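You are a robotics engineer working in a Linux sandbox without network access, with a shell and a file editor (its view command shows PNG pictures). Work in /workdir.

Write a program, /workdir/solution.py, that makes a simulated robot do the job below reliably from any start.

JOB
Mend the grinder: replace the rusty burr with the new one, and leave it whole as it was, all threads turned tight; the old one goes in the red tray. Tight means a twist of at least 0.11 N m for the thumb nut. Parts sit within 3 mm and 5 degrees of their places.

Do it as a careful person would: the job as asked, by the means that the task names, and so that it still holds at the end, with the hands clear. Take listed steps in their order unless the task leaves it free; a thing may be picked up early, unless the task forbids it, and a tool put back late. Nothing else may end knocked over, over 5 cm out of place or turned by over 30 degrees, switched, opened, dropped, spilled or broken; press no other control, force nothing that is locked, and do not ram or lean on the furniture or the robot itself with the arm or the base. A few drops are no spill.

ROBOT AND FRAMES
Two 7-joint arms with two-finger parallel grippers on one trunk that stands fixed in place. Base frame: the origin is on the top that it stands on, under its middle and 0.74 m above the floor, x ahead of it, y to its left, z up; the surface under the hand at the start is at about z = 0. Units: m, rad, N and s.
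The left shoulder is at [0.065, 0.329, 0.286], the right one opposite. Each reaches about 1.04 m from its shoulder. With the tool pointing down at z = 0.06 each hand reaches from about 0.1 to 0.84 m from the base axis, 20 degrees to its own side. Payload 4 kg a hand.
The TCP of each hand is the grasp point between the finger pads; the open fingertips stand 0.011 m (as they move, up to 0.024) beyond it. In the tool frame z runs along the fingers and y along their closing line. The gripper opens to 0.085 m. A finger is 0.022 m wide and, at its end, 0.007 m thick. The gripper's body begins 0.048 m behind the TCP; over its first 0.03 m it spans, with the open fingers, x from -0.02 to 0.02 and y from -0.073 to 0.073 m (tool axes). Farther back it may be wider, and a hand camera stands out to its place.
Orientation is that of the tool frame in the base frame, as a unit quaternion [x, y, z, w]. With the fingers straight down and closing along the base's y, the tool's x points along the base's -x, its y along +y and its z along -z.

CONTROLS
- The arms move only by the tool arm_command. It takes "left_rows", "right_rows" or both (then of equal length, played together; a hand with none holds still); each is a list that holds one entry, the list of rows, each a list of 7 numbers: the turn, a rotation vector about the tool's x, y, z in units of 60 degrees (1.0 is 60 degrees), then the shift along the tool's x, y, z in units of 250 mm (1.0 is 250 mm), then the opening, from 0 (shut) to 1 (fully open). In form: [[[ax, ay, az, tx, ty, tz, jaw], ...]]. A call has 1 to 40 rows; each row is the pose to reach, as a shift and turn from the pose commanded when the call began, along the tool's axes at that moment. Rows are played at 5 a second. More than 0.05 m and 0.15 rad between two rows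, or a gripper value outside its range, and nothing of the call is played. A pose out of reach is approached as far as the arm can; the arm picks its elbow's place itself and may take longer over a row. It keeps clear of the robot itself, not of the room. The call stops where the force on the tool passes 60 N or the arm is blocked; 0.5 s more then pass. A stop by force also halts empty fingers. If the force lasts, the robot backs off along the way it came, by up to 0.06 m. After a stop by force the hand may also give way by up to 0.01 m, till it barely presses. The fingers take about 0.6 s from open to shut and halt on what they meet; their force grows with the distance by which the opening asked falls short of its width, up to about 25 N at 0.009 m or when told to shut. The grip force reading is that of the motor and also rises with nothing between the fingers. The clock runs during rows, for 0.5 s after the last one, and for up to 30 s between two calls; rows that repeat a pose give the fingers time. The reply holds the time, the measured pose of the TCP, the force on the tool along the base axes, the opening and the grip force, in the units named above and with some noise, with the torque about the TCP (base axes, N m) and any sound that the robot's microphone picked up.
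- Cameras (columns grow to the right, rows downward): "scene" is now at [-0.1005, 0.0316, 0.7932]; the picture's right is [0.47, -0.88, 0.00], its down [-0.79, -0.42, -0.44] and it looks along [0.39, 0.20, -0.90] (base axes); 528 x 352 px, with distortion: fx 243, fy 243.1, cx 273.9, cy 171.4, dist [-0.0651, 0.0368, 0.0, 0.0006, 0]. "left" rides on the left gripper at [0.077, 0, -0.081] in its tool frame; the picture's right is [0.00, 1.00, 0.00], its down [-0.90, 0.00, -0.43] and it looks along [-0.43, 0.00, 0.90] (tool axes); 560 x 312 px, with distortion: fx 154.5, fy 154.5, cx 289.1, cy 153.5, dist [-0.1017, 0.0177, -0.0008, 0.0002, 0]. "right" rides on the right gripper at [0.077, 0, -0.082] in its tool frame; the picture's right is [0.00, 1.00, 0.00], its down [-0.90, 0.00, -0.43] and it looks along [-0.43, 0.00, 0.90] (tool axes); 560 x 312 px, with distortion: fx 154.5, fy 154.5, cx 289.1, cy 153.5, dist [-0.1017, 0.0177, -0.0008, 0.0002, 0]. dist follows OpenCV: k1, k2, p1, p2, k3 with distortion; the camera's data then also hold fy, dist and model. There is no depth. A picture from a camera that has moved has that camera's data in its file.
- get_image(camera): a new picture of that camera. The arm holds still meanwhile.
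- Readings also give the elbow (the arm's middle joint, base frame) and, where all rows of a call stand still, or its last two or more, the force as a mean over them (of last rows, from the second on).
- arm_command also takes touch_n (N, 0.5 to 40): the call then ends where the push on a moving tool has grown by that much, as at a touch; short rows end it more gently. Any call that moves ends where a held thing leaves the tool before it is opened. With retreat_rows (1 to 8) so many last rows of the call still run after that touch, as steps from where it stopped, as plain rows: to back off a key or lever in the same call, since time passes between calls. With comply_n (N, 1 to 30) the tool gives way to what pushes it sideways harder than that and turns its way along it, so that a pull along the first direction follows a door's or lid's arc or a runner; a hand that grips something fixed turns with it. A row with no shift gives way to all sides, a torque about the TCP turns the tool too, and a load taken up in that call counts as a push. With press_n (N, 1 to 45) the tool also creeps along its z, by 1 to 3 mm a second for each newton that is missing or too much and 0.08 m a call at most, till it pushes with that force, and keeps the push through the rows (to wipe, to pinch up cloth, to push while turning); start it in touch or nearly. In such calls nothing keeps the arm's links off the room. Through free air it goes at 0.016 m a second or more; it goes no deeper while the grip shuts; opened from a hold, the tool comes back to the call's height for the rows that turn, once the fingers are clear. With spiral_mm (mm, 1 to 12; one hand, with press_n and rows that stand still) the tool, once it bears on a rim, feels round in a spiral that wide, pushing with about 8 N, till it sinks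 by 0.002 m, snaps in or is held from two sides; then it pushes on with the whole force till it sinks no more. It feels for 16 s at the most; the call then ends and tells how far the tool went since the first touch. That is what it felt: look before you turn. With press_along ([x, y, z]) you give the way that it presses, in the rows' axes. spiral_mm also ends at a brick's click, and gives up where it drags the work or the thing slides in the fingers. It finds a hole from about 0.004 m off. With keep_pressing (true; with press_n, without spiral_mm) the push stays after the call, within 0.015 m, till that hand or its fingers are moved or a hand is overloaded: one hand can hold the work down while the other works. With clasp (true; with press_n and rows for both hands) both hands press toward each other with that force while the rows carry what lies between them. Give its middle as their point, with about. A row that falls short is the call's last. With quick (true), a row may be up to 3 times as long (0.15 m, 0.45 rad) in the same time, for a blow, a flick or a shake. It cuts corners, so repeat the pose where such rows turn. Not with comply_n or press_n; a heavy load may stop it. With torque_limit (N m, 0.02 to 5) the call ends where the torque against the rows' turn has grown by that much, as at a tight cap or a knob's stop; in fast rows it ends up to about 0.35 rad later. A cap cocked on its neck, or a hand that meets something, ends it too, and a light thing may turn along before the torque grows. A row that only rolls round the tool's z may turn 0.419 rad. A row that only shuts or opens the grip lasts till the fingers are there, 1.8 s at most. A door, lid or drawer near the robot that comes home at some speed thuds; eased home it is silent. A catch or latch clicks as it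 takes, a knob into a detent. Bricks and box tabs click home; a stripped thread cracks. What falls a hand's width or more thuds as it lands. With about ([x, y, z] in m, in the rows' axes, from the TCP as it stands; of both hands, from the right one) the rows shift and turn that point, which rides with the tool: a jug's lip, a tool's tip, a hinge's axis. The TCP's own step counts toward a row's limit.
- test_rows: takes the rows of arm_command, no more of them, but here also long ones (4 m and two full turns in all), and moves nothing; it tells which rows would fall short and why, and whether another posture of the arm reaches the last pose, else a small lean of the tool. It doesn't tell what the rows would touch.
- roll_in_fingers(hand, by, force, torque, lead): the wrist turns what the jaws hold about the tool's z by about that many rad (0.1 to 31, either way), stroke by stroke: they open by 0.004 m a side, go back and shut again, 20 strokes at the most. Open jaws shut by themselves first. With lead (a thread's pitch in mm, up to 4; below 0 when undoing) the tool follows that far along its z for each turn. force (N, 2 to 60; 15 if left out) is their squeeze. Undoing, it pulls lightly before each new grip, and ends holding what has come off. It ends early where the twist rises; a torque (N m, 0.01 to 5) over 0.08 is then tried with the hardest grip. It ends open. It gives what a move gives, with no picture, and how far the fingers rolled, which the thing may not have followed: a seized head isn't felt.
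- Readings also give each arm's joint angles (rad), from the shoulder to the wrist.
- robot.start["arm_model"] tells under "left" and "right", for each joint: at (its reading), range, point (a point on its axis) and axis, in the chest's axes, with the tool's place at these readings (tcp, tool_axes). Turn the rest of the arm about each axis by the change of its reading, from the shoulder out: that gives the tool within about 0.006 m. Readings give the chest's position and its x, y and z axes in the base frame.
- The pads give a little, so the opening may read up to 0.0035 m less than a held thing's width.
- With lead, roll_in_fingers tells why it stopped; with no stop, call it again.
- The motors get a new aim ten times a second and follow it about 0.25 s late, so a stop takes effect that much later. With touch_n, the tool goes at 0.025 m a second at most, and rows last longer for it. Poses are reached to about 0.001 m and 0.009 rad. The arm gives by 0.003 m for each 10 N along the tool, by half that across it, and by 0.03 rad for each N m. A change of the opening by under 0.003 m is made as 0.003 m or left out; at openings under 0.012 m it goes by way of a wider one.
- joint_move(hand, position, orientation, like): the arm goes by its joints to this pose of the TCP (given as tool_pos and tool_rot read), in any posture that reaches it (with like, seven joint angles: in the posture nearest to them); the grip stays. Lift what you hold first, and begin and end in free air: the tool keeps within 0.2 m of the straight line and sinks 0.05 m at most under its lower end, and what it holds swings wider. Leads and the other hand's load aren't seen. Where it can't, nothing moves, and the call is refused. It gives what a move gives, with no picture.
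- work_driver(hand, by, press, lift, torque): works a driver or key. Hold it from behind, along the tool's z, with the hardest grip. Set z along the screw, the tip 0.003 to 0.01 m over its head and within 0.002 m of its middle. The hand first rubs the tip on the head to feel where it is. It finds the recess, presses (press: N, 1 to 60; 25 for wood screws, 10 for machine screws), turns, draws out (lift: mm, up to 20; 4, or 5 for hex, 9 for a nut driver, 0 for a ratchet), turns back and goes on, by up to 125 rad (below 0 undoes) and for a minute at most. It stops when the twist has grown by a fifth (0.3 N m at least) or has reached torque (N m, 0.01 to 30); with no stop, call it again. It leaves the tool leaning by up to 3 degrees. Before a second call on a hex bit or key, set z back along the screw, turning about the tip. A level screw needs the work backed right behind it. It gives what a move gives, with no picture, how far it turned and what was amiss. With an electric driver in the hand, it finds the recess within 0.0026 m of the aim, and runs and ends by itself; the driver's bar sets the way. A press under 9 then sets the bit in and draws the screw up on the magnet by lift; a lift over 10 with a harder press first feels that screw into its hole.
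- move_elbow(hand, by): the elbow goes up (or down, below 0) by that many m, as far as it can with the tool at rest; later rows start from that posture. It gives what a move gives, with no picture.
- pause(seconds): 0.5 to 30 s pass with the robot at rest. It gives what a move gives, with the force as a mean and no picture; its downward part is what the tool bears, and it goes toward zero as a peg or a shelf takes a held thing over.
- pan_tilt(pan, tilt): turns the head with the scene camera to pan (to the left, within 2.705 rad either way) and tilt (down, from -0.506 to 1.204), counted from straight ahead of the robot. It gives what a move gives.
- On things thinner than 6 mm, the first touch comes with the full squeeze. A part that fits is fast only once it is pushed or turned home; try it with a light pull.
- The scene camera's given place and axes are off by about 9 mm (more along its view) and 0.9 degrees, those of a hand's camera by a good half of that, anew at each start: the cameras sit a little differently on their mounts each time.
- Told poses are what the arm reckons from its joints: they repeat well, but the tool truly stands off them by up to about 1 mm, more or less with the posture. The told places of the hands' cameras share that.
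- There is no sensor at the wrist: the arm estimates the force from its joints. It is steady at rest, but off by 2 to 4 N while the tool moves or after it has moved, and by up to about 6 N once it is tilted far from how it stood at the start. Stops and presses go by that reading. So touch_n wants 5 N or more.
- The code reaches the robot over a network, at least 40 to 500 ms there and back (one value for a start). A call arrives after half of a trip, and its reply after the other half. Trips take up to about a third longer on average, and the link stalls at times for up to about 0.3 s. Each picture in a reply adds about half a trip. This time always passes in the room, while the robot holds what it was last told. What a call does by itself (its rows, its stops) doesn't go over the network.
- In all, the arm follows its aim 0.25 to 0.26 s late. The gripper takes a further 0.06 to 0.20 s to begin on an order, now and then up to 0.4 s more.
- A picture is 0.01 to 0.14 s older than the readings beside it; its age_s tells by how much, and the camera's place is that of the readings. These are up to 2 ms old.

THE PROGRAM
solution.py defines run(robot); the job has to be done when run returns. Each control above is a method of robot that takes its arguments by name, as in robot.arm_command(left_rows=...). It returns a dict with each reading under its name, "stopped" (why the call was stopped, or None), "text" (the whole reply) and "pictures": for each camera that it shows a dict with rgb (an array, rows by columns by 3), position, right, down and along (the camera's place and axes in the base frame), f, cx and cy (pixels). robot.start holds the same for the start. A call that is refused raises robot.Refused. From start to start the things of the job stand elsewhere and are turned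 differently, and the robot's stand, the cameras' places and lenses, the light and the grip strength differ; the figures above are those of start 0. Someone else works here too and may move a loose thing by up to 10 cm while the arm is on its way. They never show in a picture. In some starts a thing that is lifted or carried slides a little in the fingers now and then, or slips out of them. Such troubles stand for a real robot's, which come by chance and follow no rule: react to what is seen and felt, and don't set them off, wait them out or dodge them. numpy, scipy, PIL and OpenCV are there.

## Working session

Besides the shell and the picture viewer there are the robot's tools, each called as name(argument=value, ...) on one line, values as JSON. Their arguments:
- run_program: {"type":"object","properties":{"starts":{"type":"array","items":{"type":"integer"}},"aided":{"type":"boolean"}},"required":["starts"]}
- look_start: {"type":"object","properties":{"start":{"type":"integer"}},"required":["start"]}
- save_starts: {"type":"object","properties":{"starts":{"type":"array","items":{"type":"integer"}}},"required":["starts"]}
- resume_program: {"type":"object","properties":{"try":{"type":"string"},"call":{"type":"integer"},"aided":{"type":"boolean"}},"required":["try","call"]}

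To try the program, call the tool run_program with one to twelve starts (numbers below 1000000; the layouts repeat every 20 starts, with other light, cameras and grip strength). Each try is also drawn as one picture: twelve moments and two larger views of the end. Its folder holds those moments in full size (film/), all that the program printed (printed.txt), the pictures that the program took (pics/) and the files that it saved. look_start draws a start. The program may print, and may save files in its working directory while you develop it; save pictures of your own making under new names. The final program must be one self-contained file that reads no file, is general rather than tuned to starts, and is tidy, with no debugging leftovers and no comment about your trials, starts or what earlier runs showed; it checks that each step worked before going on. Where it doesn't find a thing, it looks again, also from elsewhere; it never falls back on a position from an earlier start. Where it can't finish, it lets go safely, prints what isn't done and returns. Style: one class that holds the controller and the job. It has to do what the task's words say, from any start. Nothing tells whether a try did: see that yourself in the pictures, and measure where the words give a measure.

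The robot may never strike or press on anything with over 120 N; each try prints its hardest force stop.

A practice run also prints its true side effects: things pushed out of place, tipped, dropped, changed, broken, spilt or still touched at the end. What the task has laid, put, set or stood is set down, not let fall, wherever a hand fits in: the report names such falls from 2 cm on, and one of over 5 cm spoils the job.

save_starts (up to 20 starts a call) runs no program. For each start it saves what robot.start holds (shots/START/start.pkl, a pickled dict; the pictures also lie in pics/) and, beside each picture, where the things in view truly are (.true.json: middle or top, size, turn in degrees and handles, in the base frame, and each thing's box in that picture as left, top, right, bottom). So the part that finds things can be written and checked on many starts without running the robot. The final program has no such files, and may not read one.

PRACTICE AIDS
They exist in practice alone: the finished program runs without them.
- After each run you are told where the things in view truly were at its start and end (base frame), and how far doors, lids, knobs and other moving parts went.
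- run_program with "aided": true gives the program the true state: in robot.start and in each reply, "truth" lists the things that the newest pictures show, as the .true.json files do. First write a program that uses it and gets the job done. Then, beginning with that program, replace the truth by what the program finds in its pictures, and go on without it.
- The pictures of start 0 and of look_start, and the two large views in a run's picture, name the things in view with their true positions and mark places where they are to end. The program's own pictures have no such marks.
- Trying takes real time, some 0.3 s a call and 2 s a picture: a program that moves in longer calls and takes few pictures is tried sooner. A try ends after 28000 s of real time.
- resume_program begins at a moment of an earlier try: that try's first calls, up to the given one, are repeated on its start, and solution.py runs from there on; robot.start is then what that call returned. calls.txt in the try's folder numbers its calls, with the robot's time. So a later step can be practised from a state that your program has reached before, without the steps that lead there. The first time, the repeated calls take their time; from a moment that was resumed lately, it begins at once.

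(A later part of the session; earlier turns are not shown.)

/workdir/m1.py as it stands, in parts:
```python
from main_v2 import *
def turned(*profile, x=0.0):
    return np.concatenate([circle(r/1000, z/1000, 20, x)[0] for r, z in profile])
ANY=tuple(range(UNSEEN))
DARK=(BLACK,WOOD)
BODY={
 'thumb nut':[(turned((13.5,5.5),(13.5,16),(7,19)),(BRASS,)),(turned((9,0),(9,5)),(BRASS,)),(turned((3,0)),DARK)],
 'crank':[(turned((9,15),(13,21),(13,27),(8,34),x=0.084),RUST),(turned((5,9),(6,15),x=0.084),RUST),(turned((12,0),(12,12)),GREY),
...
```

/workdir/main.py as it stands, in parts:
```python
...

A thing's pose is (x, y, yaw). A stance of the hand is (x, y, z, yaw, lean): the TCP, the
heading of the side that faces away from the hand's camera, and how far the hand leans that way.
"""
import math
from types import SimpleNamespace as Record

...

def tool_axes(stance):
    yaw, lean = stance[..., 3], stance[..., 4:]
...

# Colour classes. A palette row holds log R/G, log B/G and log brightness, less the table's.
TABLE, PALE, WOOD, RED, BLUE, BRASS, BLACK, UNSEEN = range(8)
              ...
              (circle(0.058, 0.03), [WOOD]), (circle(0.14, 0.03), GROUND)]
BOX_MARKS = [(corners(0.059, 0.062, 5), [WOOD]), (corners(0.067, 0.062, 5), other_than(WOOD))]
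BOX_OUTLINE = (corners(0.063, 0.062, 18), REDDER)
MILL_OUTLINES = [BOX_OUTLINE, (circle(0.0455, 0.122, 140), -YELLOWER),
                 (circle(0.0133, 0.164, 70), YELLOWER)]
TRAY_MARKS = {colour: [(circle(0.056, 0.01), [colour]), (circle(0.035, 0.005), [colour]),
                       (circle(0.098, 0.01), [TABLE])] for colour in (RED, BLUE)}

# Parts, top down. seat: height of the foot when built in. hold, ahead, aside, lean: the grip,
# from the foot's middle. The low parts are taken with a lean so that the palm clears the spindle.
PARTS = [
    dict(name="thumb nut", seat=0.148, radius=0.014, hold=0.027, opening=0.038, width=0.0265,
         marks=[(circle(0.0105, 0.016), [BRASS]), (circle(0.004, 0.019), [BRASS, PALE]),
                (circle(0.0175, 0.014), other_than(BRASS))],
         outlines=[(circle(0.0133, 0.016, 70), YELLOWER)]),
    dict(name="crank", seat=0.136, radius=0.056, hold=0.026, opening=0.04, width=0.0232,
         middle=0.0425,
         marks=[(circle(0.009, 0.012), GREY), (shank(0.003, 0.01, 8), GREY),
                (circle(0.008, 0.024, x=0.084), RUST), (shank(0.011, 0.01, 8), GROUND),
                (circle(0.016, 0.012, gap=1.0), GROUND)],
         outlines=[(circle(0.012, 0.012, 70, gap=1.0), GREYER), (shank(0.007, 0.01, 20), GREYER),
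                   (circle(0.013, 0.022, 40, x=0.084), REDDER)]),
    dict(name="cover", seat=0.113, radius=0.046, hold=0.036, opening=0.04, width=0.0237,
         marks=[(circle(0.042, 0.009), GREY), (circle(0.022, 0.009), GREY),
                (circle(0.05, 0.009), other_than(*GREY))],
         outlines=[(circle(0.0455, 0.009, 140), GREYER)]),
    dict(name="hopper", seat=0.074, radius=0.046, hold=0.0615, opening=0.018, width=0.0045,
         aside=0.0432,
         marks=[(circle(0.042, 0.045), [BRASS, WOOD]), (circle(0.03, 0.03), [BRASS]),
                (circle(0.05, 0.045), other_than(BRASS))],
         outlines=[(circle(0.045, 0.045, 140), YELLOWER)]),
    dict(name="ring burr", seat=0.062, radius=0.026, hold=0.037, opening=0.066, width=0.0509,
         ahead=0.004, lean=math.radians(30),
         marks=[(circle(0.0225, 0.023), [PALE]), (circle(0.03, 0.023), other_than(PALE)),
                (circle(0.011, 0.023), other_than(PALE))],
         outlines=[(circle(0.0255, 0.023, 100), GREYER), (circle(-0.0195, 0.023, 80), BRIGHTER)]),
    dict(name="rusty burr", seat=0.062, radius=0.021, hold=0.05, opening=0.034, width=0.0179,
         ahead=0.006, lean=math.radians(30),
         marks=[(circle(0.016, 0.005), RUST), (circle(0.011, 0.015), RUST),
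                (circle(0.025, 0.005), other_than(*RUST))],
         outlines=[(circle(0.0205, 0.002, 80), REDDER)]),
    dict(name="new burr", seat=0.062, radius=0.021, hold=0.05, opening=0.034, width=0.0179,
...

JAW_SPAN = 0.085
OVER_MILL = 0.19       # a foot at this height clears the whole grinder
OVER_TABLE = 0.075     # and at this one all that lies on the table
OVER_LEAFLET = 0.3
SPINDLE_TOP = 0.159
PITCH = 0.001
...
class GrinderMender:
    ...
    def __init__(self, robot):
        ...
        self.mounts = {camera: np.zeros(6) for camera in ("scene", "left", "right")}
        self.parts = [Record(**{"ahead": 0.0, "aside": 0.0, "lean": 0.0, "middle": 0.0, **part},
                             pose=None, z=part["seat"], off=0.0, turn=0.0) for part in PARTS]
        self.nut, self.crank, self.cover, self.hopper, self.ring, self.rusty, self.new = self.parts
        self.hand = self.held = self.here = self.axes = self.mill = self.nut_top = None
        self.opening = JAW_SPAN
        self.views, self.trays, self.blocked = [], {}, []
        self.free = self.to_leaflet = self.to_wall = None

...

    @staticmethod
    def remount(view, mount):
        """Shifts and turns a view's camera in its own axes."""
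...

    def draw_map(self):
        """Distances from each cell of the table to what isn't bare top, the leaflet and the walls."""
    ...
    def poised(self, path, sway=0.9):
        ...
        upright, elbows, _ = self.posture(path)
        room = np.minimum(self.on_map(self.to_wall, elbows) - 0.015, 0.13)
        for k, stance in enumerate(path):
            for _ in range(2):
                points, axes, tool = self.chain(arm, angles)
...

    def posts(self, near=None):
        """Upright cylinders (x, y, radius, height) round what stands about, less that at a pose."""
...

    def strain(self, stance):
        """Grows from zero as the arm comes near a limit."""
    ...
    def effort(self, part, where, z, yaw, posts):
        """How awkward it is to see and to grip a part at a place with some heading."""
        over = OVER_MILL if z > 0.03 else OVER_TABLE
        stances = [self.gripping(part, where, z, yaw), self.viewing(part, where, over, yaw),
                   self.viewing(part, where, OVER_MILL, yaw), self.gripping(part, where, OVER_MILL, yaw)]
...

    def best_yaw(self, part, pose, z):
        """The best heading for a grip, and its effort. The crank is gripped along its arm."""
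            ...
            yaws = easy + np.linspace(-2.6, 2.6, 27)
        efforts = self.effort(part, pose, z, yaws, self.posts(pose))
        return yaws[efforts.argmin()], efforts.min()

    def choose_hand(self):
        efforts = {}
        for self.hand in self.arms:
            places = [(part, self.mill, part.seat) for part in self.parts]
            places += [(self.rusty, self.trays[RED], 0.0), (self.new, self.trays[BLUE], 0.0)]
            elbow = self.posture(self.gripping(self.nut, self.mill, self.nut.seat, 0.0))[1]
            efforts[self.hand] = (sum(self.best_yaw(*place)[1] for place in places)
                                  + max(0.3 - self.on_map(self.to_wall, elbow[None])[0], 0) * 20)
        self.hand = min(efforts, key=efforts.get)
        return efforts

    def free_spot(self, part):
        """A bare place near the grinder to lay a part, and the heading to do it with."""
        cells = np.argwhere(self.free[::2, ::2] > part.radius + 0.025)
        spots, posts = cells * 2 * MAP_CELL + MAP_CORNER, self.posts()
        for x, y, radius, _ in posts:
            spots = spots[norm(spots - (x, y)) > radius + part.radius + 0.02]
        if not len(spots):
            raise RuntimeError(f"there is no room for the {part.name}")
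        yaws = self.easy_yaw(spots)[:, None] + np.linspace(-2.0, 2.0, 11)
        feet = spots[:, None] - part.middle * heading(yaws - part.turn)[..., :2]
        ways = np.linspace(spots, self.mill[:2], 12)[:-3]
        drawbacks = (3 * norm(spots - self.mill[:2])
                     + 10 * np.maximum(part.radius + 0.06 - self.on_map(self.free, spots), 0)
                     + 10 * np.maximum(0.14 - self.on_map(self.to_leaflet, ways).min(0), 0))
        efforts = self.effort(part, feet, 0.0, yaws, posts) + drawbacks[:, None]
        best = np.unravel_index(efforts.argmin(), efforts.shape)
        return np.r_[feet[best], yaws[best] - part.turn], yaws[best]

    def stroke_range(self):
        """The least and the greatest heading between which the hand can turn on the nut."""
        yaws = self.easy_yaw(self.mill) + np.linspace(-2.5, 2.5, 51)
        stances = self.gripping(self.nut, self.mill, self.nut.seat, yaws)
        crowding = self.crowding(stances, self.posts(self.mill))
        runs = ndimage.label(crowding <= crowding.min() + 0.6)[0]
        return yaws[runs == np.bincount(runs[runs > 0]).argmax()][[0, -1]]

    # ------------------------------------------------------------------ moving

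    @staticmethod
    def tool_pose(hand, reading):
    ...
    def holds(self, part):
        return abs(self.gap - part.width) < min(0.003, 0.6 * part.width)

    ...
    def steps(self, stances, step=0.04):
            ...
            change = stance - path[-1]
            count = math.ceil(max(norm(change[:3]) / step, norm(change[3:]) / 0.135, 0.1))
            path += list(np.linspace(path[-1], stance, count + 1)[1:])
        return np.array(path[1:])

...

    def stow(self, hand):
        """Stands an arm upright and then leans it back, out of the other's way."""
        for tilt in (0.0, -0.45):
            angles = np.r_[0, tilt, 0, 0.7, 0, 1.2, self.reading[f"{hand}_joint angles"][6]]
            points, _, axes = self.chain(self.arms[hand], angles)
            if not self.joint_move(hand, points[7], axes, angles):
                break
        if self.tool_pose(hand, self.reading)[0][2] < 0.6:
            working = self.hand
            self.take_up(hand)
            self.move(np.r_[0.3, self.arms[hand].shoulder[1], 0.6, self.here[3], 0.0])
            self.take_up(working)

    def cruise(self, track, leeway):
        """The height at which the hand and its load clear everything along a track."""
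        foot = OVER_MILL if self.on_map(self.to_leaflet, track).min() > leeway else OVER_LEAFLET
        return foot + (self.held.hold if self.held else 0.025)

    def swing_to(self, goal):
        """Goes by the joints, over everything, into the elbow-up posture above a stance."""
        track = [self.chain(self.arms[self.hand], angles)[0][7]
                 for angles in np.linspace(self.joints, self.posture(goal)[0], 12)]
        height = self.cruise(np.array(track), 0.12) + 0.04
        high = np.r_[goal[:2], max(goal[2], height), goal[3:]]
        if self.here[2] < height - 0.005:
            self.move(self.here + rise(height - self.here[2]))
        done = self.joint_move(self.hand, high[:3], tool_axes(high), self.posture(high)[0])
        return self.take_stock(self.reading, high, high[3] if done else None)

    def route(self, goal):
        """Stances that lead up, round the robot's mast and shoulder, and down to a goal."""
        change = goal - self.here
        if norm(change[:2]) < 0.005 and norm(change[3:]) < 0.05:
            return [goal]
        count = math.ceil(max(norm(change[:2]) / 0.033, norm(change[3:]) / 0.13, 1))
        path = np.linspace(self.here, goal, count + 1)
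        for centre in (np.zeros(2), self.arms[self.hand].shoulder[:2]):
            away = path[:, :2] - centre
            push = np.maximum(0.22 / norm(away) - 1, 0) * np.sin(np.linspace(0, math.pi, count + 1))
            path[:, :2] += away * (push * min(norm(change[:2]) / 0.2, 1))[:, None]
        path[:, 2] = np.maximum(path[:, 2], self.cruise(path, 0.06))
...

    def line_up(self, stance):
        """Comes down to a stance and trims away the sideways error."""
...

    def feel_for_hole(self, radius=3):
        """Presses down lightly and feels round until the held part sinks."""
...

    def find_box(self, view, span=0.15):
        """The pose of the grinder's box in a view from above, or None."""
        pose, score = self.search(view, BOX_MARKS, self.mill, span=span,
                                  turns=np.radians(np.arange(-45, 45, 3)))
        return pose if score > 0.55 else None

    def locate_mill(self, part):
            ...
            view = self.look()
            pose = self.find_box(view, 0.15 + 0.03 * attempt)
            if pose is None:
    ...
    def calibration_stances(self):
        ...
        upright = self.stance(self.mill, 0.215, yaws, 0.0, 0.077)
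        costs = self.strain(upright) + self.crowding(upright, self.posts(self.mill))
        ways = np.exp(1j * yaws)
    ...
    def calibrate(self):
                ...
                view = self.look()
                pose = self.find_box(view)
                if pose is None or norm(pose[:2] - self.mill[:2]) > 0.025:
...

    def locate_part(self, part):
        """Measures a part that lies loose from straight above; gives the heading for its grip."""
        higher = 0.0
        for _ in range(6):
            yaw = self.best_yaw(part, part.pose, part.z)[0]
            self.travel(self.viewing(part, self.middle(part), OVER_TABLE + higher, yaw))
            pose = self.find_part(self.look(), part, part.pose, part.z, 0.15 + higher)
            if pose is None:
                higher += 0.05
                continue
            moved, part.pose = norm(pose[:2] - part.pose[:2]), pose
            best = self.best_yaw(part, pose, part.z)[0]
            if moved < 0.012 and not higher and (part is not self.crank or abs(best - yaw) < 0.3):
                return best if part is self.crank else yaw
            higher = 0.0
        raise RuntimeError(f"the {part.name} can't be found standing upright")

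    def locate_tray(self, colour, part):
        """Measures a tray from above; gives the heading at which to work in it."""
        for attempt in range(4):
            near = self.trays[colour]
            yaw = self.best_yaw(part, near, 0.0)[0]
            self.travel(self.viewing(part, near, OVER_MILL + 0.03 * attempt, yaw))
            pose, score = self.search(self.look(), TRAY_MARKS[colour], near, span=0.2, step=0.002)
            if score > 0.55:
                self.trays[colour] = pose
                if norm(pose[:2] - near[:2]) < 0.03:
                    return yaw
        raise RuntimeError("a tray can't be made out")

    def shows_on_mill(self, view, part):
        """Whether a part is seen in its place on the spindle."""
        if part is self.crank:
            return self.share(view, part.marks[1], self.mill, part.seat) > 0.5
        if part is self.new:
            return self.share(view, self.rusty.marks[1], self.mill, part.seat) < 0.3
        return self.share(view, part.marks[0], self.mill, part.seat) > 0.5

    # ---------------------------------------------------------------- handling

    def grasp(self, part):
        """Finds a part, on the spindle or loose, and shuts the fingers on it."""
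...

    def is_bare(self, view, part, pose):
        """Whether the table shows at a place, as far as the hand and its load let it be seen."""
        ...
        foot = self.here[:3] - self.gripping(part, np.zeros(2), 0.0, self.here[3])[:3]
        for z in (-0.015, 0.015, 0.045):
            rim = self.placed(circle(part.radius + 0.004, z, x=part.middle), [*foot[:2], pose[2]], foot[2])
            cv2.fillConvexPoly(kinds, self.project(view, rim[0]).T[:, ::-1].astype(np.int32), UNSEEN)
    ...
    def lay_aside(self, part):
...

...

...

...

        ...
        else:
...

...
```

View /workdir/pics/a.png

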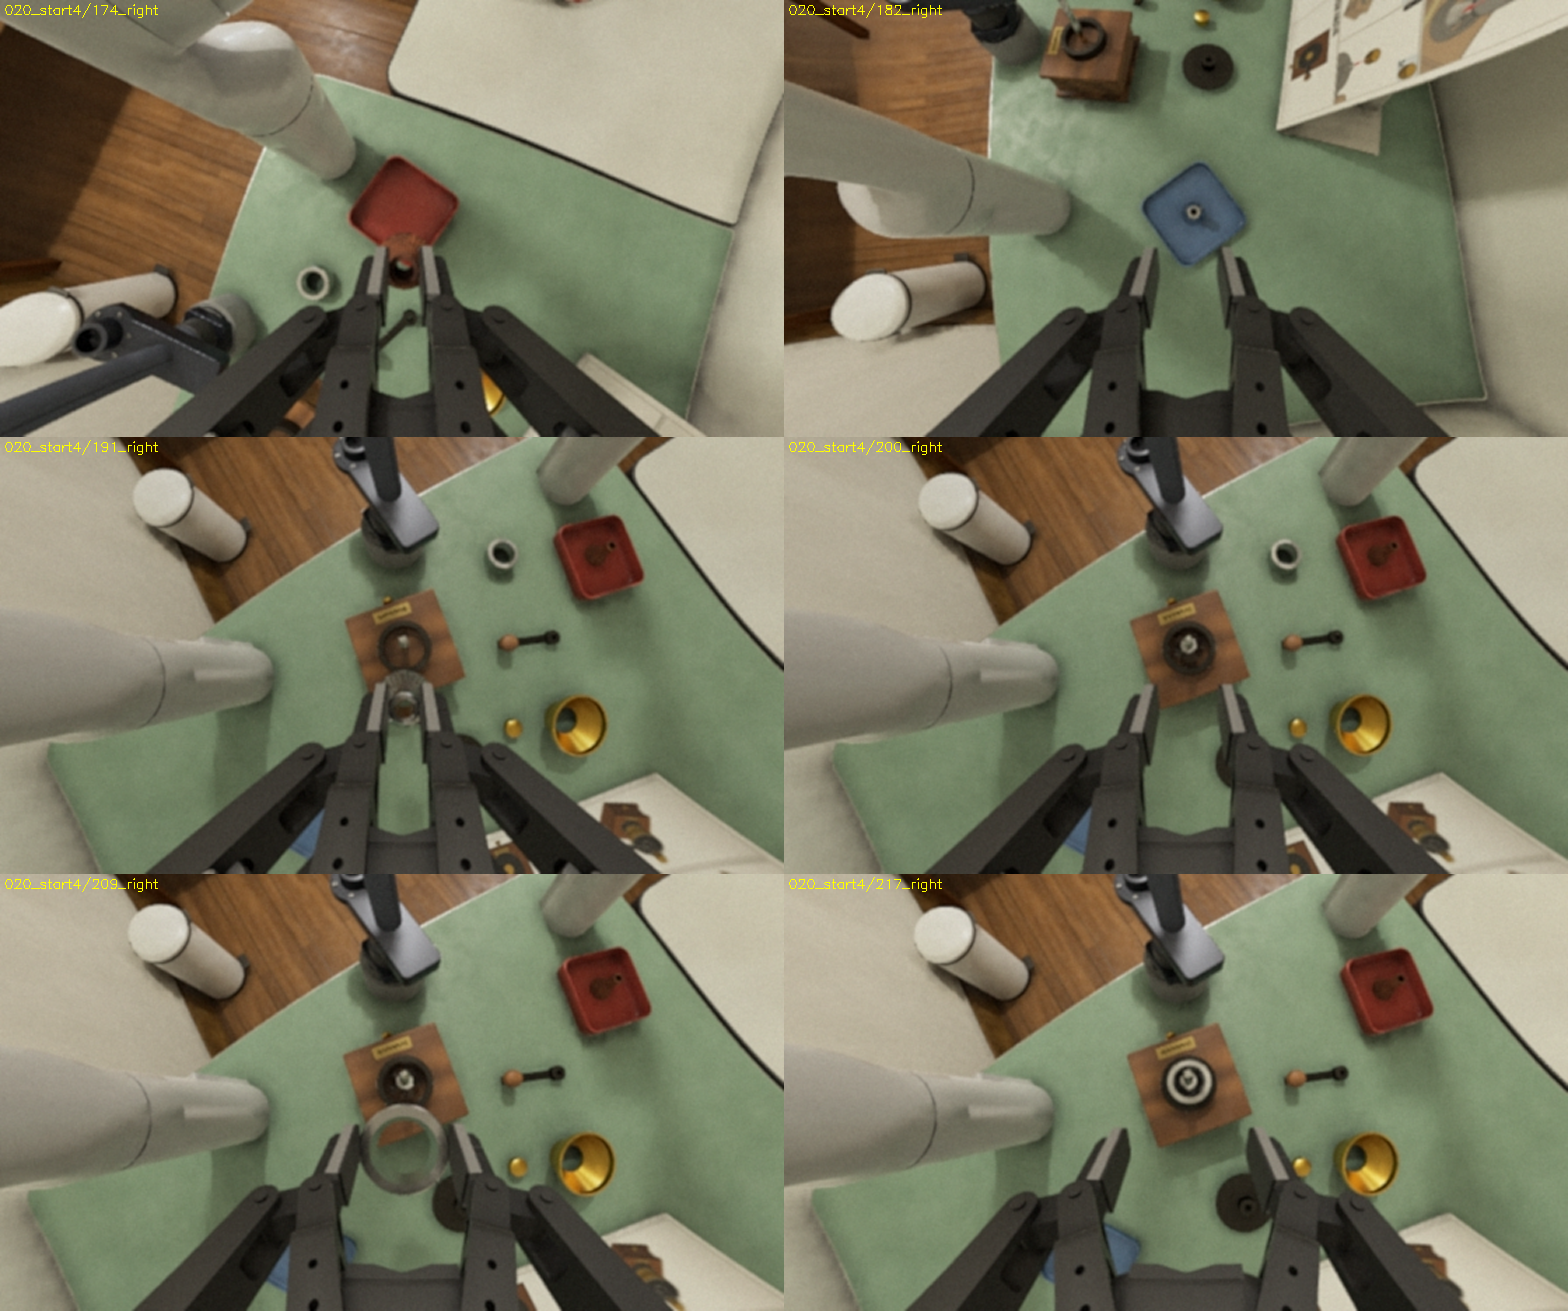

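```bash
cd /workdir; for s in 11 8 0; do echo == $s; grep -n -c unpoised runs/021_start$s/log.txt; done; grep -n -m1 "> unscrew" runs/021_start11/log.txt; awk '/> unscrew/{f=1} f{print; n++} n>26{exit}' runs/021_start11/log.txt | cut -c1-175; echo; tail -n 24 runs/021_start8/log.txt | cut -c1-200
```

```text
== 11
161
== 8
4
== 0
7
87:  52.3 > unscrew () 
  52.3 > unscrew () 
  52.3   < stroke_range [1.8706 6.8706]
  55.4     @ [ 0.1616 -0.0367  0.1754  6.8706  0.    ] ok F [ 0.1 -0.9  1.1] gap 0.0258 q [ 0.4   0.37 -1.05  2.1   0.41  0.89  2.04]   
  57.0     @ [ 0.1616 -0.0367  0.1753  6.8706  0.    ] ok F [-0.1 -0.9  1. ] gap 0.0384 q [ 0.4   0.37 -1.05  2.11  0.41  0.89  2.04]   
  57.0   < stroke_range [1.8706 6.8706]
  62.2     @ [ 0.1616 -0.0365  0.1759  1.8706  0.    ] ok F [ 0.7 -0.5  0.9] gap 0.0384 q [ 2.28  0.43  1.39  2.16 -0.52  0.96 -1.86]   
  63.4     @ [ 0.1616 -0.0364  0.176   1.8706  0.    ] ok F [ 0.7 -0.2  1.5] gap 0.0269 q [ 2.28  0.43  1.39  2.16 -0.52  0.97 -1.86]   
  63.4   unpoised at 0 of 21 [ 0.1616 -0.0364  0.176   2.1087  0.    ] 1.5
  64.4     @ [ 0.1615 -0.0364  0.176   2.1087  0.    ] ok F [-0.9  0.1 -0.8] gap 0.0269 q [ 2.25  0.38  1.32  2.16 -0.46  0.94 -1.69]   
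  65.4     @ [ 0.1616 -0.0364  0.176   2.1087  0.    ] ok F [-0.4  0.  -0.8] gap 0.0381 q [ 2.25  0.38  1.32  2.16 -0.46  0.93 -1.69]   
  65.4   < stroke_range [1.8706 6.8706]
  65.4   unpoised at 0 of 17 [ 0.1616 -0.0364  0.176   2.2418  0.    ] 1.5
  65.4 > swing_to ([ 0.1618 -0.0367  0.1754  4.3706  0.    ]) 
  66.6     @ [ 0.162  -0.0372  0.254   2.1087  0.    ] ok F [-0.8  0.  -0.9] gap 0.0381 q [ 2.53  0.24  1.57  2.   -0.26  1.15 -1.89]   
  72.8   < joint_move True
  72.8     @ [ 0.1612 -0.0365  0.2551  4.3706  0.    ] ok F [-1.4  0.7  0.4] gap 0.0381 q [ 1.27  0.07  0.04  1.96 -0.    1.11  0.  ]   
  73.6     @ [ 0.1621 -0.0373  0.2164  4.3706  0.    ] ok F [-0.4 -0.1  2. ] gap 0.0381 q [ 1.26  0.12  0.03  2.05 -0.    0.98  0.  ]   
  75.8     @ [ 0.1619 -0.0368  0.1759  4.3706  0.    ] ok F [-1.4  0.   3. ] gap 0.0381 q [ 1.2   0.2  -0.04  2.12  0.01  0.83 -0.01]   
  75.8   < lower 0.0005
  78.9     @ [ 0.1617 -0.0363  0.1759  1.8706  0.    ] ok F [-2.   0.8 -0.1] gap 0.0381 q [ 2.13  0.3   1.12  2.15 -0.35  0.88 -2.08]   
  79.9     @ [ 0.1614 -0.0364  0.1759  1.8706  0.    ] ok F [-1.3  0.1  1.7] gap 0.0258 q [ 2.13  0.3   1.12  2.15 -0.35  0.88 -2.08]   
  79.9   unpoised at 0 of 21 [ 0.1614 -0.0364  0.1759  2.1087  0.    ] 1.5
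  80.9     @ [ 0.1614 -0.0366  0.1761  2.1087  0.    ] ok F [-2.3 -1.4  3.1] gap 0.0258 q [ 2.08  0.27  1.04  2.15 -0.31  0.87 -1.88]   
  82.1     @ [ 0.1617 -0.0362  0.1751  2.1087  0.    ] ok F [-1.5 -0.3  1.2] gap 0.0384 q [ 2.08  0.28  1.04  2.15 -0.32  0.87 -1.88]   
  82.1   < stroke_range [1.8706 6.8706]
  82.1   unpoised at 0 of 17 [ 0.1617 -0.0362  0.1751  2.2418  0.    ] 1.5
  82.1 > swing_to ([ 0.1618 -0.0367  0.1755  4.3706  0.    ]) 

 226.2 > swing_to ([ 0.132  -0.224   0.09    2.4952  0.5   ]) 
 226.2   < joint_move False
 226.2     @ [ 0.0714 -0.1777  0.2538  2.4968  0.    ] NO F [ 0.2 -1.   0.1] gap 0.0852 q [ 1.69  0.52  0.24  1.35 -0.12  1.29 -0.8 ] goal [ 0.132  -0.224   0.255   2.4952  0.5   ]  left joints allow 
 226.2 > swing_to ([ 0.1017 -0.2009  0.1719  2.496   0.25  ]) 
 226.2   < joint_move False
 226.2     @ [ 0.0714 -0.1777  0.2538  2.4968  0.    ] NO F [ 0.2 -1.   0.1] gap 0.0852 q [ 1.69  0.52  0.24  1.35 -0.12  1.29 -0.8 ] goal [ 0.1017 -0.2009  0.255   2.496   0.25  ]  left joints allow 
 226.2   unpoised at 4 of 10 [ 0.1169 -0.2124  0.215   2.4956  0.375 ] 0.9
 226.2 > swing_to ([ 0.132  -0.224   0.09    2.4952  0.5   ]) 
 226.2   < joint_move False
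 226.2     @ [ 0.0714 -0.1777  0.2538  2.4968  0.    ] NO F [ 0.2 -1.   0.1] gap 0.0852 q [ 1.69  0.52  0.24  1.35 -0.12  1.29 -0.8 ] goal [ 0.132  -0.224   0.255   2.4952  0.5   ]  left joints allow 
 226.2 > swing_to ([ 0.1017 -0.2009  0.1719  2.496   0.25  ]) 
 226.2   < joint_move False
 226.2     @ [ 0.0714 -0.1777  0.2538  2.4968  0.    ] NO F [ 0.2 -1.   0.1] gap 0.0852 q [ 1.69  0.52  0.24  1.35 -0.12  1.29 -0.8 ] goal [ 0.1017 -0.2009  0.255   2.496   0.25  ]  left joints allow 
 226.2   unpoised at 4 of 10 [ 0.1169 -0.2124  0.215   2.4956  0.375 ] 0.9
 226.2 > swing_to ([ 0.132  -0.224   0.09    2.4952  0.5   ]) 
 226.2   < joint_move False
 226.2     @ [ 0.0714 -0.1777  0.2538  2.4968  0.    ] NO F [ 0.2 -1.   0.1] gap 0.0852 q [ 1.69  0.52  0.24  1.35 -0.12  1.29 -0.8 ] goal [ 0.132  -0.224   0.255   2.4952  0.5   ]  left joints allow 
 226.2 > swing_to ([ 0.1017 -0.2009  0.1719  2.496   0.25  ]) 
 226.2   < joint_move False
 226.2     @ [ 0.0714 -0.1777  0.2538  2.4968  0.    ] NO F [ 0.2 -1.   0.1] gap 0.0852 q [ 1.69  0.52  0.24  1.35 -0.12  1.29 -0.8 ] goal [ 0.1017 -0.2009  0.255   2.496   0.25  ]  left joints allow 
 226.2 > withdraw () 
 230.3     @ [ 0.0714 -0.1776  0.2538  2.4968  0.    ] ok F [ 0.3 -0.8 -0.2] gap 0.0852 q [ 1.69  0.52  0.24  1.35 -0.12  1.29 -0.8 ]   
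 231.5     @ [ 0.0715 -0.1771  0.2999  2.4968  0.    ] ok F [-0.5 -0.1 -1.2] gap 0.0852 q [ 1.69  0.49  0.24  1.25 -0.11  1.42 -0.81]   
 231.5 end; cpu 9 left
```

```bash
cd /workdir; cat > t9.py <<'E'
from main import *
import pickle
from vis import load
st=pickle.load(open('shots/0/start.pkl','rb'))
for f,t,mount in sorted(pickle.load(open('drops.pkl','rb')),key=lambda o:o[1]['tilt']):
    if 'nut' not in t['name'] or t['tilt']==90: continue
    m=GrinderMender(Record(start=st)); m.mounts['left']=mount; v=m.develop('left',load(f))
    p=m.measure(v,m.nut.outlines,np.r_[t['centre'][:2],0],0)[0]
    g=v.rgb[...,:2].mean(2)
    r=[m.sample(v,g,m.placed(circle(k,0.019),p)[0]) for k in (0.0012,0.0065)]
    print(f[14:21],t['tilt'],'%.2f'%v.eye[2],'%.2f %.2f'%(r[0].mean()/np.median(r[1]), r[0].mean()/np.percentile(r[1],20)),end=' | ')
E
python t9.py
```

```text
12/pics 0 0.39 1.03 1.08 | 12/pics 0 0.39 0.98 1.10 | 13/pics 0 0.37 1.05 1.11 | 16/pics 0 0.37 1.02 1.32 | 17/pics 0 0.39 1.06 1.10 | 17/pics 0 0.39 1.06 1.14 | 18/pics 0 0.38 1.04 1.06 | 19/pics 0 0.38 1.02 1.09 | 5/pics/ 0 0.38 1.11 1.20 | 8/pics/ 0 0.38 1.04 1.07 | 12/pics 0 0.19 1.20 1.24 | 13/pics 0 0.18 1.01 1.09 | 16/pics 0 0.18 0.98 1.11 | 17/pics 0 0.19 0.98 1.02 | 18/pics 0 0.19 1.02 1.12 | 19/pics 0 0.18 0.98 1.06 | 5/pics/ 0 0.18 0.96 1.10 | 8/pics/ 0 0.18 0.94 0.99 | 0/pics/ 180 0.38 0.44 0.44 | 0/pics/ 180 0.18 0.25 0.26 | 0/pics/ 180 0.20 0.32 0.33 | 14/pics 180 0.37 0.27 0.28 | 14/pics 180 0.17 0.26 0.27 | 14/pics 180 0.19 0.38 0.40 | 19/pics 180 0.38 0.48 0.52 | 19/pics 180 0.18 0.26 0.27 | 19/pics 180 0.20 0.31 0.33 | 8/pics/ 180 0.38 0.42 0.43 | 8/pics/ 180 0.19 0.20 0.20 | 9/pics/ 180 0.37 0.28 0.32 | 9/pics/ 180 0.17 0.25 0.27 | 9/pics/ 180 0.19 0.23 0.24 | 
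```

```bash
cd /workdir; cat > t10.py <<'E'
import glob,re,collections
C=collections.defaultdict(list)
for f in sorted(glob.glob('runs/020_start*/log.txt')):
    L=open(f).read().split('\n'); cur=None
    for i,l in enumerate(L):
        if '> put_on' in l: cur=l.split('(')[1].split(',')[0]
        if '< put_on True' in l:
            C[cur].append(('T' if 'force on the tool' in L[i-2] else '-')+'%.1f'%(1000*float(L[i-1].split()[-1])))
        if '< feel_nut' in l: C['feel'].append(l.split()[-1])
for k,v in C.items(): print(k,*v)
E
python t10.py
cat > t11.py <<'E'
from main import *
import pickle,glob
from vis import load
st=pickle.load(open('shots/0/start.pkl','rb')); ims=[]
for d in sorted(glob.glob('runs/020_start*')):
    pics=[f for f in sorted(glob.glob(d+'/pics/*.png')) if '/000_' not in f]
    L=open(d+'/log.txt').read().split('\n'); k=-1; mount=np.zeros(6); spot=None; best=None; done=False
    for l in L:
        if ' mount ' in l: mount=np.array([float(x) for x in l.split('[')[1].rstrip(']').split()])
        if '> set_down (rusty' in l: spot=np.array([float(x) for x in l.split('[')[1].split(']')[0].split()]); spot[2]=0.015
        if 'done rusty' in l: done=True
        if '  look ' in l:
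            k+=1
            if done and k<len(pics):
                m=GrinderMender(Record(start=st)); m.mounts['left']=mount; p=load(pics[k]); v=Record(picture=p); m.remount(v,mount); r,c=m.project(v,spot)
                dd=norm(spot-v.eye)
                if 20<r<170 and 30<c<530 and (best is None or dd<best[0]): best=(dd,pics[k],r,c)
    if best:
        dd,f,r,c=best; v=m.develop('left',load(f)); r,c=int(r),int(c)
        pal=np.uint8([(0,160,0),(230,230,230),(30,90,150),(0,0,255),(255,0,0),(0,220,220),(0,0,0),(99,99,99)])
        im=np.vstack([cv2.copyMakeBorder(x,30,30,30,30,0)[r:r+60,c:c+60] for x in (cv2.imread(f),pal[v.kinds])]); ims.append(cv2.resize(im,None,fx=3,fy=3,interpolation=cv2.INTER_NEAREST))
cv2.imwrite('pics/a.png',np.hstack(ims))
E
python t11.py
```

```text
new burr T3.9 T5.2 T4.1 T4.0 T3.8 T5.1 -3.8
ring burr T3.5 T4.4 T3.4 T3.9 T3.8 T3.5 T4.6
hopper T4.2 T3.7 T5.4 T4.6 T3.5 T4.6 T3.3
cover T4.8 T4.3 T3.1 T3.8 T3.6 T7.2 T4.3
crank T4.0 T4.5 T3.6 T4.3 T4.4 T4.0
thumb nut T4.0 T4.0 T3.1 T6.2 T6.3 T3.6 T3.3
```

View /workdir/pics/a.png

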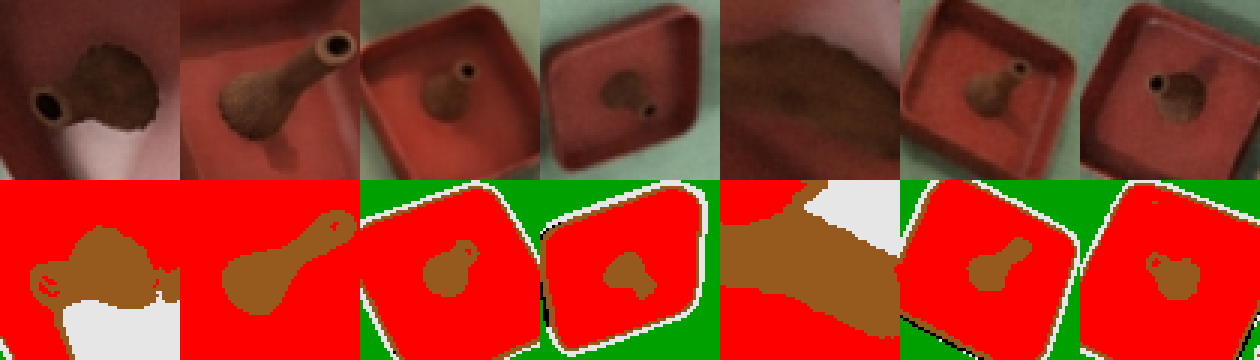

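```bash
cd /workdir; grep -h "< feel_nut" runs/021_start*/log.txt | awk '{printf "%s ", $NF}'; echo; cat > ed1.py <<'E'
s=open('main_v2.py').read()
def rep(a,b,n=1):
    global s
    assert s.count(a)==n,(s.count(a),a)
    s=s.replace(a,b)
def between(a,b,new):
    global s
    assert s.count(a)==1,(s.count(a),a)
    i=s.index(a); j=s.index(b,i+1)
    s=s[:i]+new+s[j:]

rep('''A thing's pose is (x, y, yaw). A stance of the hand is (x, y, z, yaw, lean): the TCP, the
heading of the side that faces away from the hand's camera, and how far the hand leans that way.
''','''A thing's pose is (x, y, yaw). A loose part also has z, the height of what it lies on, and a tilt
about its own x, which is None while unknown; a part on the spindle has no pose.
A stance of the hand is (x, y, z, yaw, lean): the TCP, the heading of the side that faces away
from the hand's camera, and how far the hand leans that way.
''')
rep('''def tool_axes(stance):''','''def at_height(stance, z):
    return np.r_[stance[:2], z, stance[3:]]


def tool_axes(stance):''')
rep('''# Colour classes. A palette''','''def turned(*profile, x=0.0):
    """Points on a convex body of revolution, from pairs of radius and height in mm."""
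    return np.concatenate([circle(radius / 1000, z / 1000, 20, x)[0] for radius, z in profile])


# Colour classes. A palette''')
between('''BOX_MARKS = ''','''JAW_SPAN = ''','''BOX_MARKS = [(corners(0.059, 0.062, 5), [WOOD]), (corners(0.067, 0.062, 5), other_than(WOOD))]
BOX_OUTLINE = (corners(0.063, 0.062, 18), REDDER)
MILL_OUTLINES = [BOX_OUTLINE, (circle(0.0455, 0.122, 140), -YELLOWER),
                 (circle(0.0133, 0.164, 70), YELLOWER)]
TRAY_MARKS = {colour: [(circle(0.056, 0.01), [colour]), (circle(0.035, 0.005), [colour]),
                       (circle(0.098, 0.01), [TABLE])] for colour in (RED, BLUE)}
RIM_MARKS = [(corners(0.061, 0.025, 5), RUST), (corners(0.069, 0.025, 5), other_than(RED))]

# Parts, top down. seat: height of the foot when built in. hold, ahead, aside, lean: the grip,
# from the foot's middle. The low parts are taken with a lean so that the palm clears the spindle.
# A fallen part is known by its solids (colours and convex pieces) at one of its tilts. It is taken
# at a pinch point, with the hand slanting toward its top, and stands up when tipped by its tip.
PART = dict(ahead=0.0, aside=0.0, lean=0.0, middle=0.0, play=0.003, tilts=[0], slant=0, tip=0)
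BURR = dict(seat=0.062, radius=0.021, hold=0.05, opening=0.034, width=0.0179, ahead=0.006,
            lean=math.radians(30), tilts=[0, 109], pinch=[(0, 0, 0.034)], slant=10, tip=80)
CONE, STEM = turned((20.5, 0), (20.5, 2), (9, 22)), turned((9, 22), (9, 36))
ARM = np.array([(x, y, z) for x in (0.01, 0.09) for y in (-0.007, 0.007) for z in (0.005, 0.009)])
PARTS = [
    dict(name="thumb nut", seat=0.148, radius=0.014, hold=0.027, opening=0.038, width=0.0265,
         marks=[(circle(0.0105, 0.016), [BRASS]), (circle(0.004, 0.019), [BRASS, PALE]),
                (circle(0.0175, 0.014), other_than(BRASS))],
         outlines=[(circle(0.0133, 0.016, 70), YELLOWER)],
         solids=[([BRASS], turned((13.5, 5.5), (13.5, 16), (7, 19)), turned((9, 0), (9, 5)))],
         tilts=[0, 90], pinch=[(0, 0, 0.0115)], slant=22, tip=88),
    dict(name="crank", seat=0.136, radius=0.056, hold=0.026, opening=0.04, width=0.0232,
         middle=0.0425,
         marks=[(circle(0.009, 0.012), GREY), (shank(0.003, 0.01, 8), GREY),
                (circle(0.008, 0.024, x=0.084), RUST), (shank(0.011, 0.01, 8), GROUND),
                (circle(0.016, 0.012, gap=1.0), GROUND)],
         outlines=[(circle(0.012, 0.012, 70, gap=1.0), GREYER), (shank(0.007, 0.01, 20), GREYER),
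                   (circle(0.013, 0.022, 40, x=0.084), REDDER)],
         solids=[([WOOD], turned((9, 15), (13, 21), (13, 27), (8, 34), x=0.084),
                  turned((5, 9), (6, 15), x=0.084)), (GREY, turned((12, 0), (12, 12)), ARM)],
         tilts=[0, 74, -74], pinch=[(0.084, 0, 0.025)], slant=10, tip=70),
    dict(name="cover", seat=0.113, radius=0.046, hold=0.036, opening=0.04, width=0.0237,
         marks=[(circle(0.042, 0.009), GREY), (circle(0.022, 0.009), GREY),
                (circle(0.05, 0.009), other_than(*GREY))],
         outlines=[(circle(0.0455, 0.009, 140), GREYER)],
         solids=[(GREY, turned((41, 0), (45.5, 6), (45.5, 9)), turned((12, 9), (12, 23)))],
         pinch=[(0, 0, 0.022)]),
    dict(name="hopper", seat=0.074, radius=0.046, hold=0.0615, opening=0.018, width=0.0045,
         aside=0.0432,
         marks=[(circle(0.042, 0.045), [BRASS, WOOD]), (circle(0.03, 0.03), [BRASS]),
                (circle(0.05, 0.045), other_than(BRASS))],
         outlines=[(circle(0.045, 0.045, 140), YELLOWER)],
         solids=[([BRASS, WOOD], turned((24, 9), (45, 37), (45, 45)), turned((24, 0), (24, 9)))],
         tilts=[0, 68], pinch=[(0.0432, 0, 0.048), (-0.0432, 0, 0.048)], slant=30, tip=60),
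    dict(name="ring burr", seat=0.062, radius=0.026, hold=0.037, opening=0.066, width=0.0509,
         ahead=0.004, lean=math.radians(30),
         marks=[(circle(0.0225, 0.023), [PALE]), (circle(0.03, 0.023), other_than(PALE)),
                (circle(0.011, 0.023), other_than(PALE))],
         outlines=[(circle(0.0255, 0.023, 100), GREYER), (circle(-0.0195, 0.023, 80), BRIGHTER)],
         solids=[([PALE], turned((25.5, 23))), ([], turned((25.5, 0), (25.5, 23))),
                 ([], turned((19.5, 24)))],
         tilts=[0, 90], pinch=[(0, 0, 0.0115)], slant=15, tip=82),
    dict(BURR, name="rusty burr",
         marks=[(circle(0.016, 0.005), RUST), (circle(0.011, 0.015), RUST),
                (circle(0.025, 0.005), other_than(*RUST))],
         outlines=[(circle(0.0205, 0.002, 80), REDDER)],
         solids=[([WOOD], CONE, STEM)]),
    dict(BURR, name="new burr",
         marks=[(circle(0.0072, 0.036), [PALE]), (circle(0.002, 0.036), other_than(PALE)),
                (circle(0.028, 0.004), GROUND)],
         outlines=[(circle(0.009, 0.036, 50), BRIGHTER), (circle(-0.0053, 0.036, 30), BRIGHTER)],
         solids=[([PALE], STEM), ([], CONE), ([], turned((20.5, 0))), ([], turned((5.3, 36)))])]

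''')
rep('''JAW_SPAN = 0.085
''','''JAW_SPAN = 0.085
FINGERTIP = 0.0235     # how far the nearly shut fingers stand beyond the TCP
LEANS = (-0.53, 1.23)  # between these the hand and its camera stay off the table
TRAY_FLOOR, BOX_TOP, COVER_TOP = 0.004, 0.062, 0.122
''')
rep('''        self.parts = [Record(**{"ahead": 0.0, "aside": 0.0, "lean": 0.0, "middle": 0.0, **part},
                             pose=None, z=part["seat"], off=0.0, turn=0.0) for part in PARTS]
''','''        self.parts = [Record(**{**PART, **part}, pose=None, z=part["seat"], tilt=0.0, off=0.0, turn=0.0,
                             hull=np.vstack([piece for solid in part["solids"] for piece in solid[1:]]))
                      for part in PARTS]
''')
rep('''        self.views, self.trays, self.blocked = [], {}, []
''','''        self.views, self.trays, self.blocked, self.misses = [], {}, [], []
''')
rep('''    def draw_map(self):''','''    def paint_over(self, view, kinds, points):
        """Marks what a convex body hides as unseen."""
        pixels = self.project(view, points).T[:, ::-1].astype(np.int32)
        if np.all(pixels != -9):
            cv2.fillConvexPoly(kinds, cv2.convexHull(pixels), UNSEEN)

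    @staticmethod
    def laid(part, rest, points):
        """Where points of a part are when it rests with some pose, z and tilt."""
        turn = rotation(rest.pose[2] * UP) @ rotation([rest.tilt, 0, 0])
        return points @ turn.T + [*rest.pose[:2], rest.z - np.min(part.hull @ turn[2])]

    def ground(self, points):
        """The height of what a loose part would rest on at some places."""
        local = ((points - [*self.mill[:2], 0]) @ rotation(self.mill[2] * UP))[..., :2]
        in_tray = np.any([norm(points[..., :2] - pose[:2]) < 0.065 for pose in self.trays.values()], 0)
        return np.select([(norm(local) < 0.046) & (self.cover.pose is None),
                          np.abs(local).max(-1) < 0.063, in_tray], [COVER_TOP, BOX_TOP, TRAY_FLOOR])

    def blobs(self, view, part, near, span):
        """Points of the table in front of which a patch like the part's first solid shows."""
        colours, piece = part.solids[0][:2]
        ticks = np.arange(-span, span, np.ptp(piece[:, 0]) / 10)
        grid = np.concatenate(np.meshgrid(near[0] + ticks, near[1] + ticks, 0.0), 2)
        layer = self.sample(view, np.isin(view.kinds, colours), grid)
        contrast = cv2.GaussianBlur(layer, (0, 0), 3.5) - cv2.GaussianBlur(layer, (0, 0), 8)
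        peaks = (contrast == ndimage.maximum_filter(contrast, 7)) & (contrast > 0.06)
        rank = contrast[peaks] * (norm(grid[peaks][:, :2] - near[:2]) - 2 * span)
        return grid[peaks][np.argsort(rank)[:6]]

    def compare(self, view, part, centre, z, tilt, yaw, slack):
        """Draws a part with its first solid on the line of sight to a point, and slides it
        by some pixels to where edges and colours fit best. Gives that rest with its score."""
        rest = Record(pose=np.array([0.0, 0.0, yaw]), z=z, tilt=tilt, score=0.0)
        own = self.laid(part, rest, part.solids[0][1].mean(0))
        rest.centre = view.eye + (centre - view.eye) * (own[2] - view.eye[2]) / (centre[2] - view.eye[2])
        rest.pose[:2] = (rest.centre - own)[:2]
        pieces = [(label, self.laid(part, rest, piece))
                  for label, solid in enumerate(part.solids, 1) for piece in solid[1:]]
        pieces.sort(key=lambda piece: -norm(piece[1].mean(0) - view.eye))
        outlines = [self.project(view, points).T[:, ::-1] for _, points in pieces]
        corner = np.vstack(outlines).min(0).astype(int) - 4
        size = np.vstack(outlines).max(0).astype(int) + 6 - corner
        if corner.min() < -12 or size.max() > 200:
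            return rest
        drawing = np.zeros(3 * size[::-1], np.uint8)
        for (label, _), pixels in zip(pieces, outlines):
            cv2.fillConvexPoly(drawing, cv2.convexHull(np.int32(3 * (pixels - corner) + 1.5)), label)
        masks = [cv2.resize(np.float32(drawing == label + 1), size.tolist(), interpolation=cv2.INTER_AREA)
                 for label in range(len(part.solids))]

        def overlap(image, weights):
            window = cv2.getRectSubPix(image, (size + 2 * slack).tolist(), (corner + (size - 1) / 2).tolist())
            return cv2.matchTemplate(window, np.float32(weights / np.abs(weights).sum()), cv2.TM_CCORR)

        grain = sum(self.slope(mask) ** 2 for mask in masks)
        edges = sum(overlap(image, weights) * np.abs(weights).sum()
                    for image, weights in zip(view.grain, (grain.real, grain.imag))) / np.abs(grain).sum()
        whole, shares = cv2.dilate(sum(masks), np.ones((2, 2))), []
        for (colours, *_), mask in zip(part.solids, masks):
            if colours:
                layer = np.float32(np.isin(view.kinds, colours))
                rim = np.maximum(cv2.dilate(mask, np.ones((5, 5))) - whole, 1e-3)
                shares.append(overlap(layer, mask ** 2 + 1e-3) - 0.5 * overlap(layer, rim))
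        scores = np.sqrt(np.maximum(edges, 0) * np.exp(np.log(np.maximum(shares, 0.01)).mean(0)))
        best = np.unravel_index(scores.argmax(), scores.shape)
        nearby = self.project(view, rest.centre + 0.001 * np.eye(3, k=-1))
        step = 0.001 * np.linalg.lstsq(nearby[:, 1:] - nearby[:, :1], np.subtract(best, slack), rcond=None)[0]
        rest.pose[:2] += step
        rest.centre[:2] += step
        rest.score = scores[best]
        return rest

    @staticmethod
    def slope(image):
        """An image's gradient, as complex numbers."""
        soft = cv2.GaussianBlur(image, (0, 0), 0.6)
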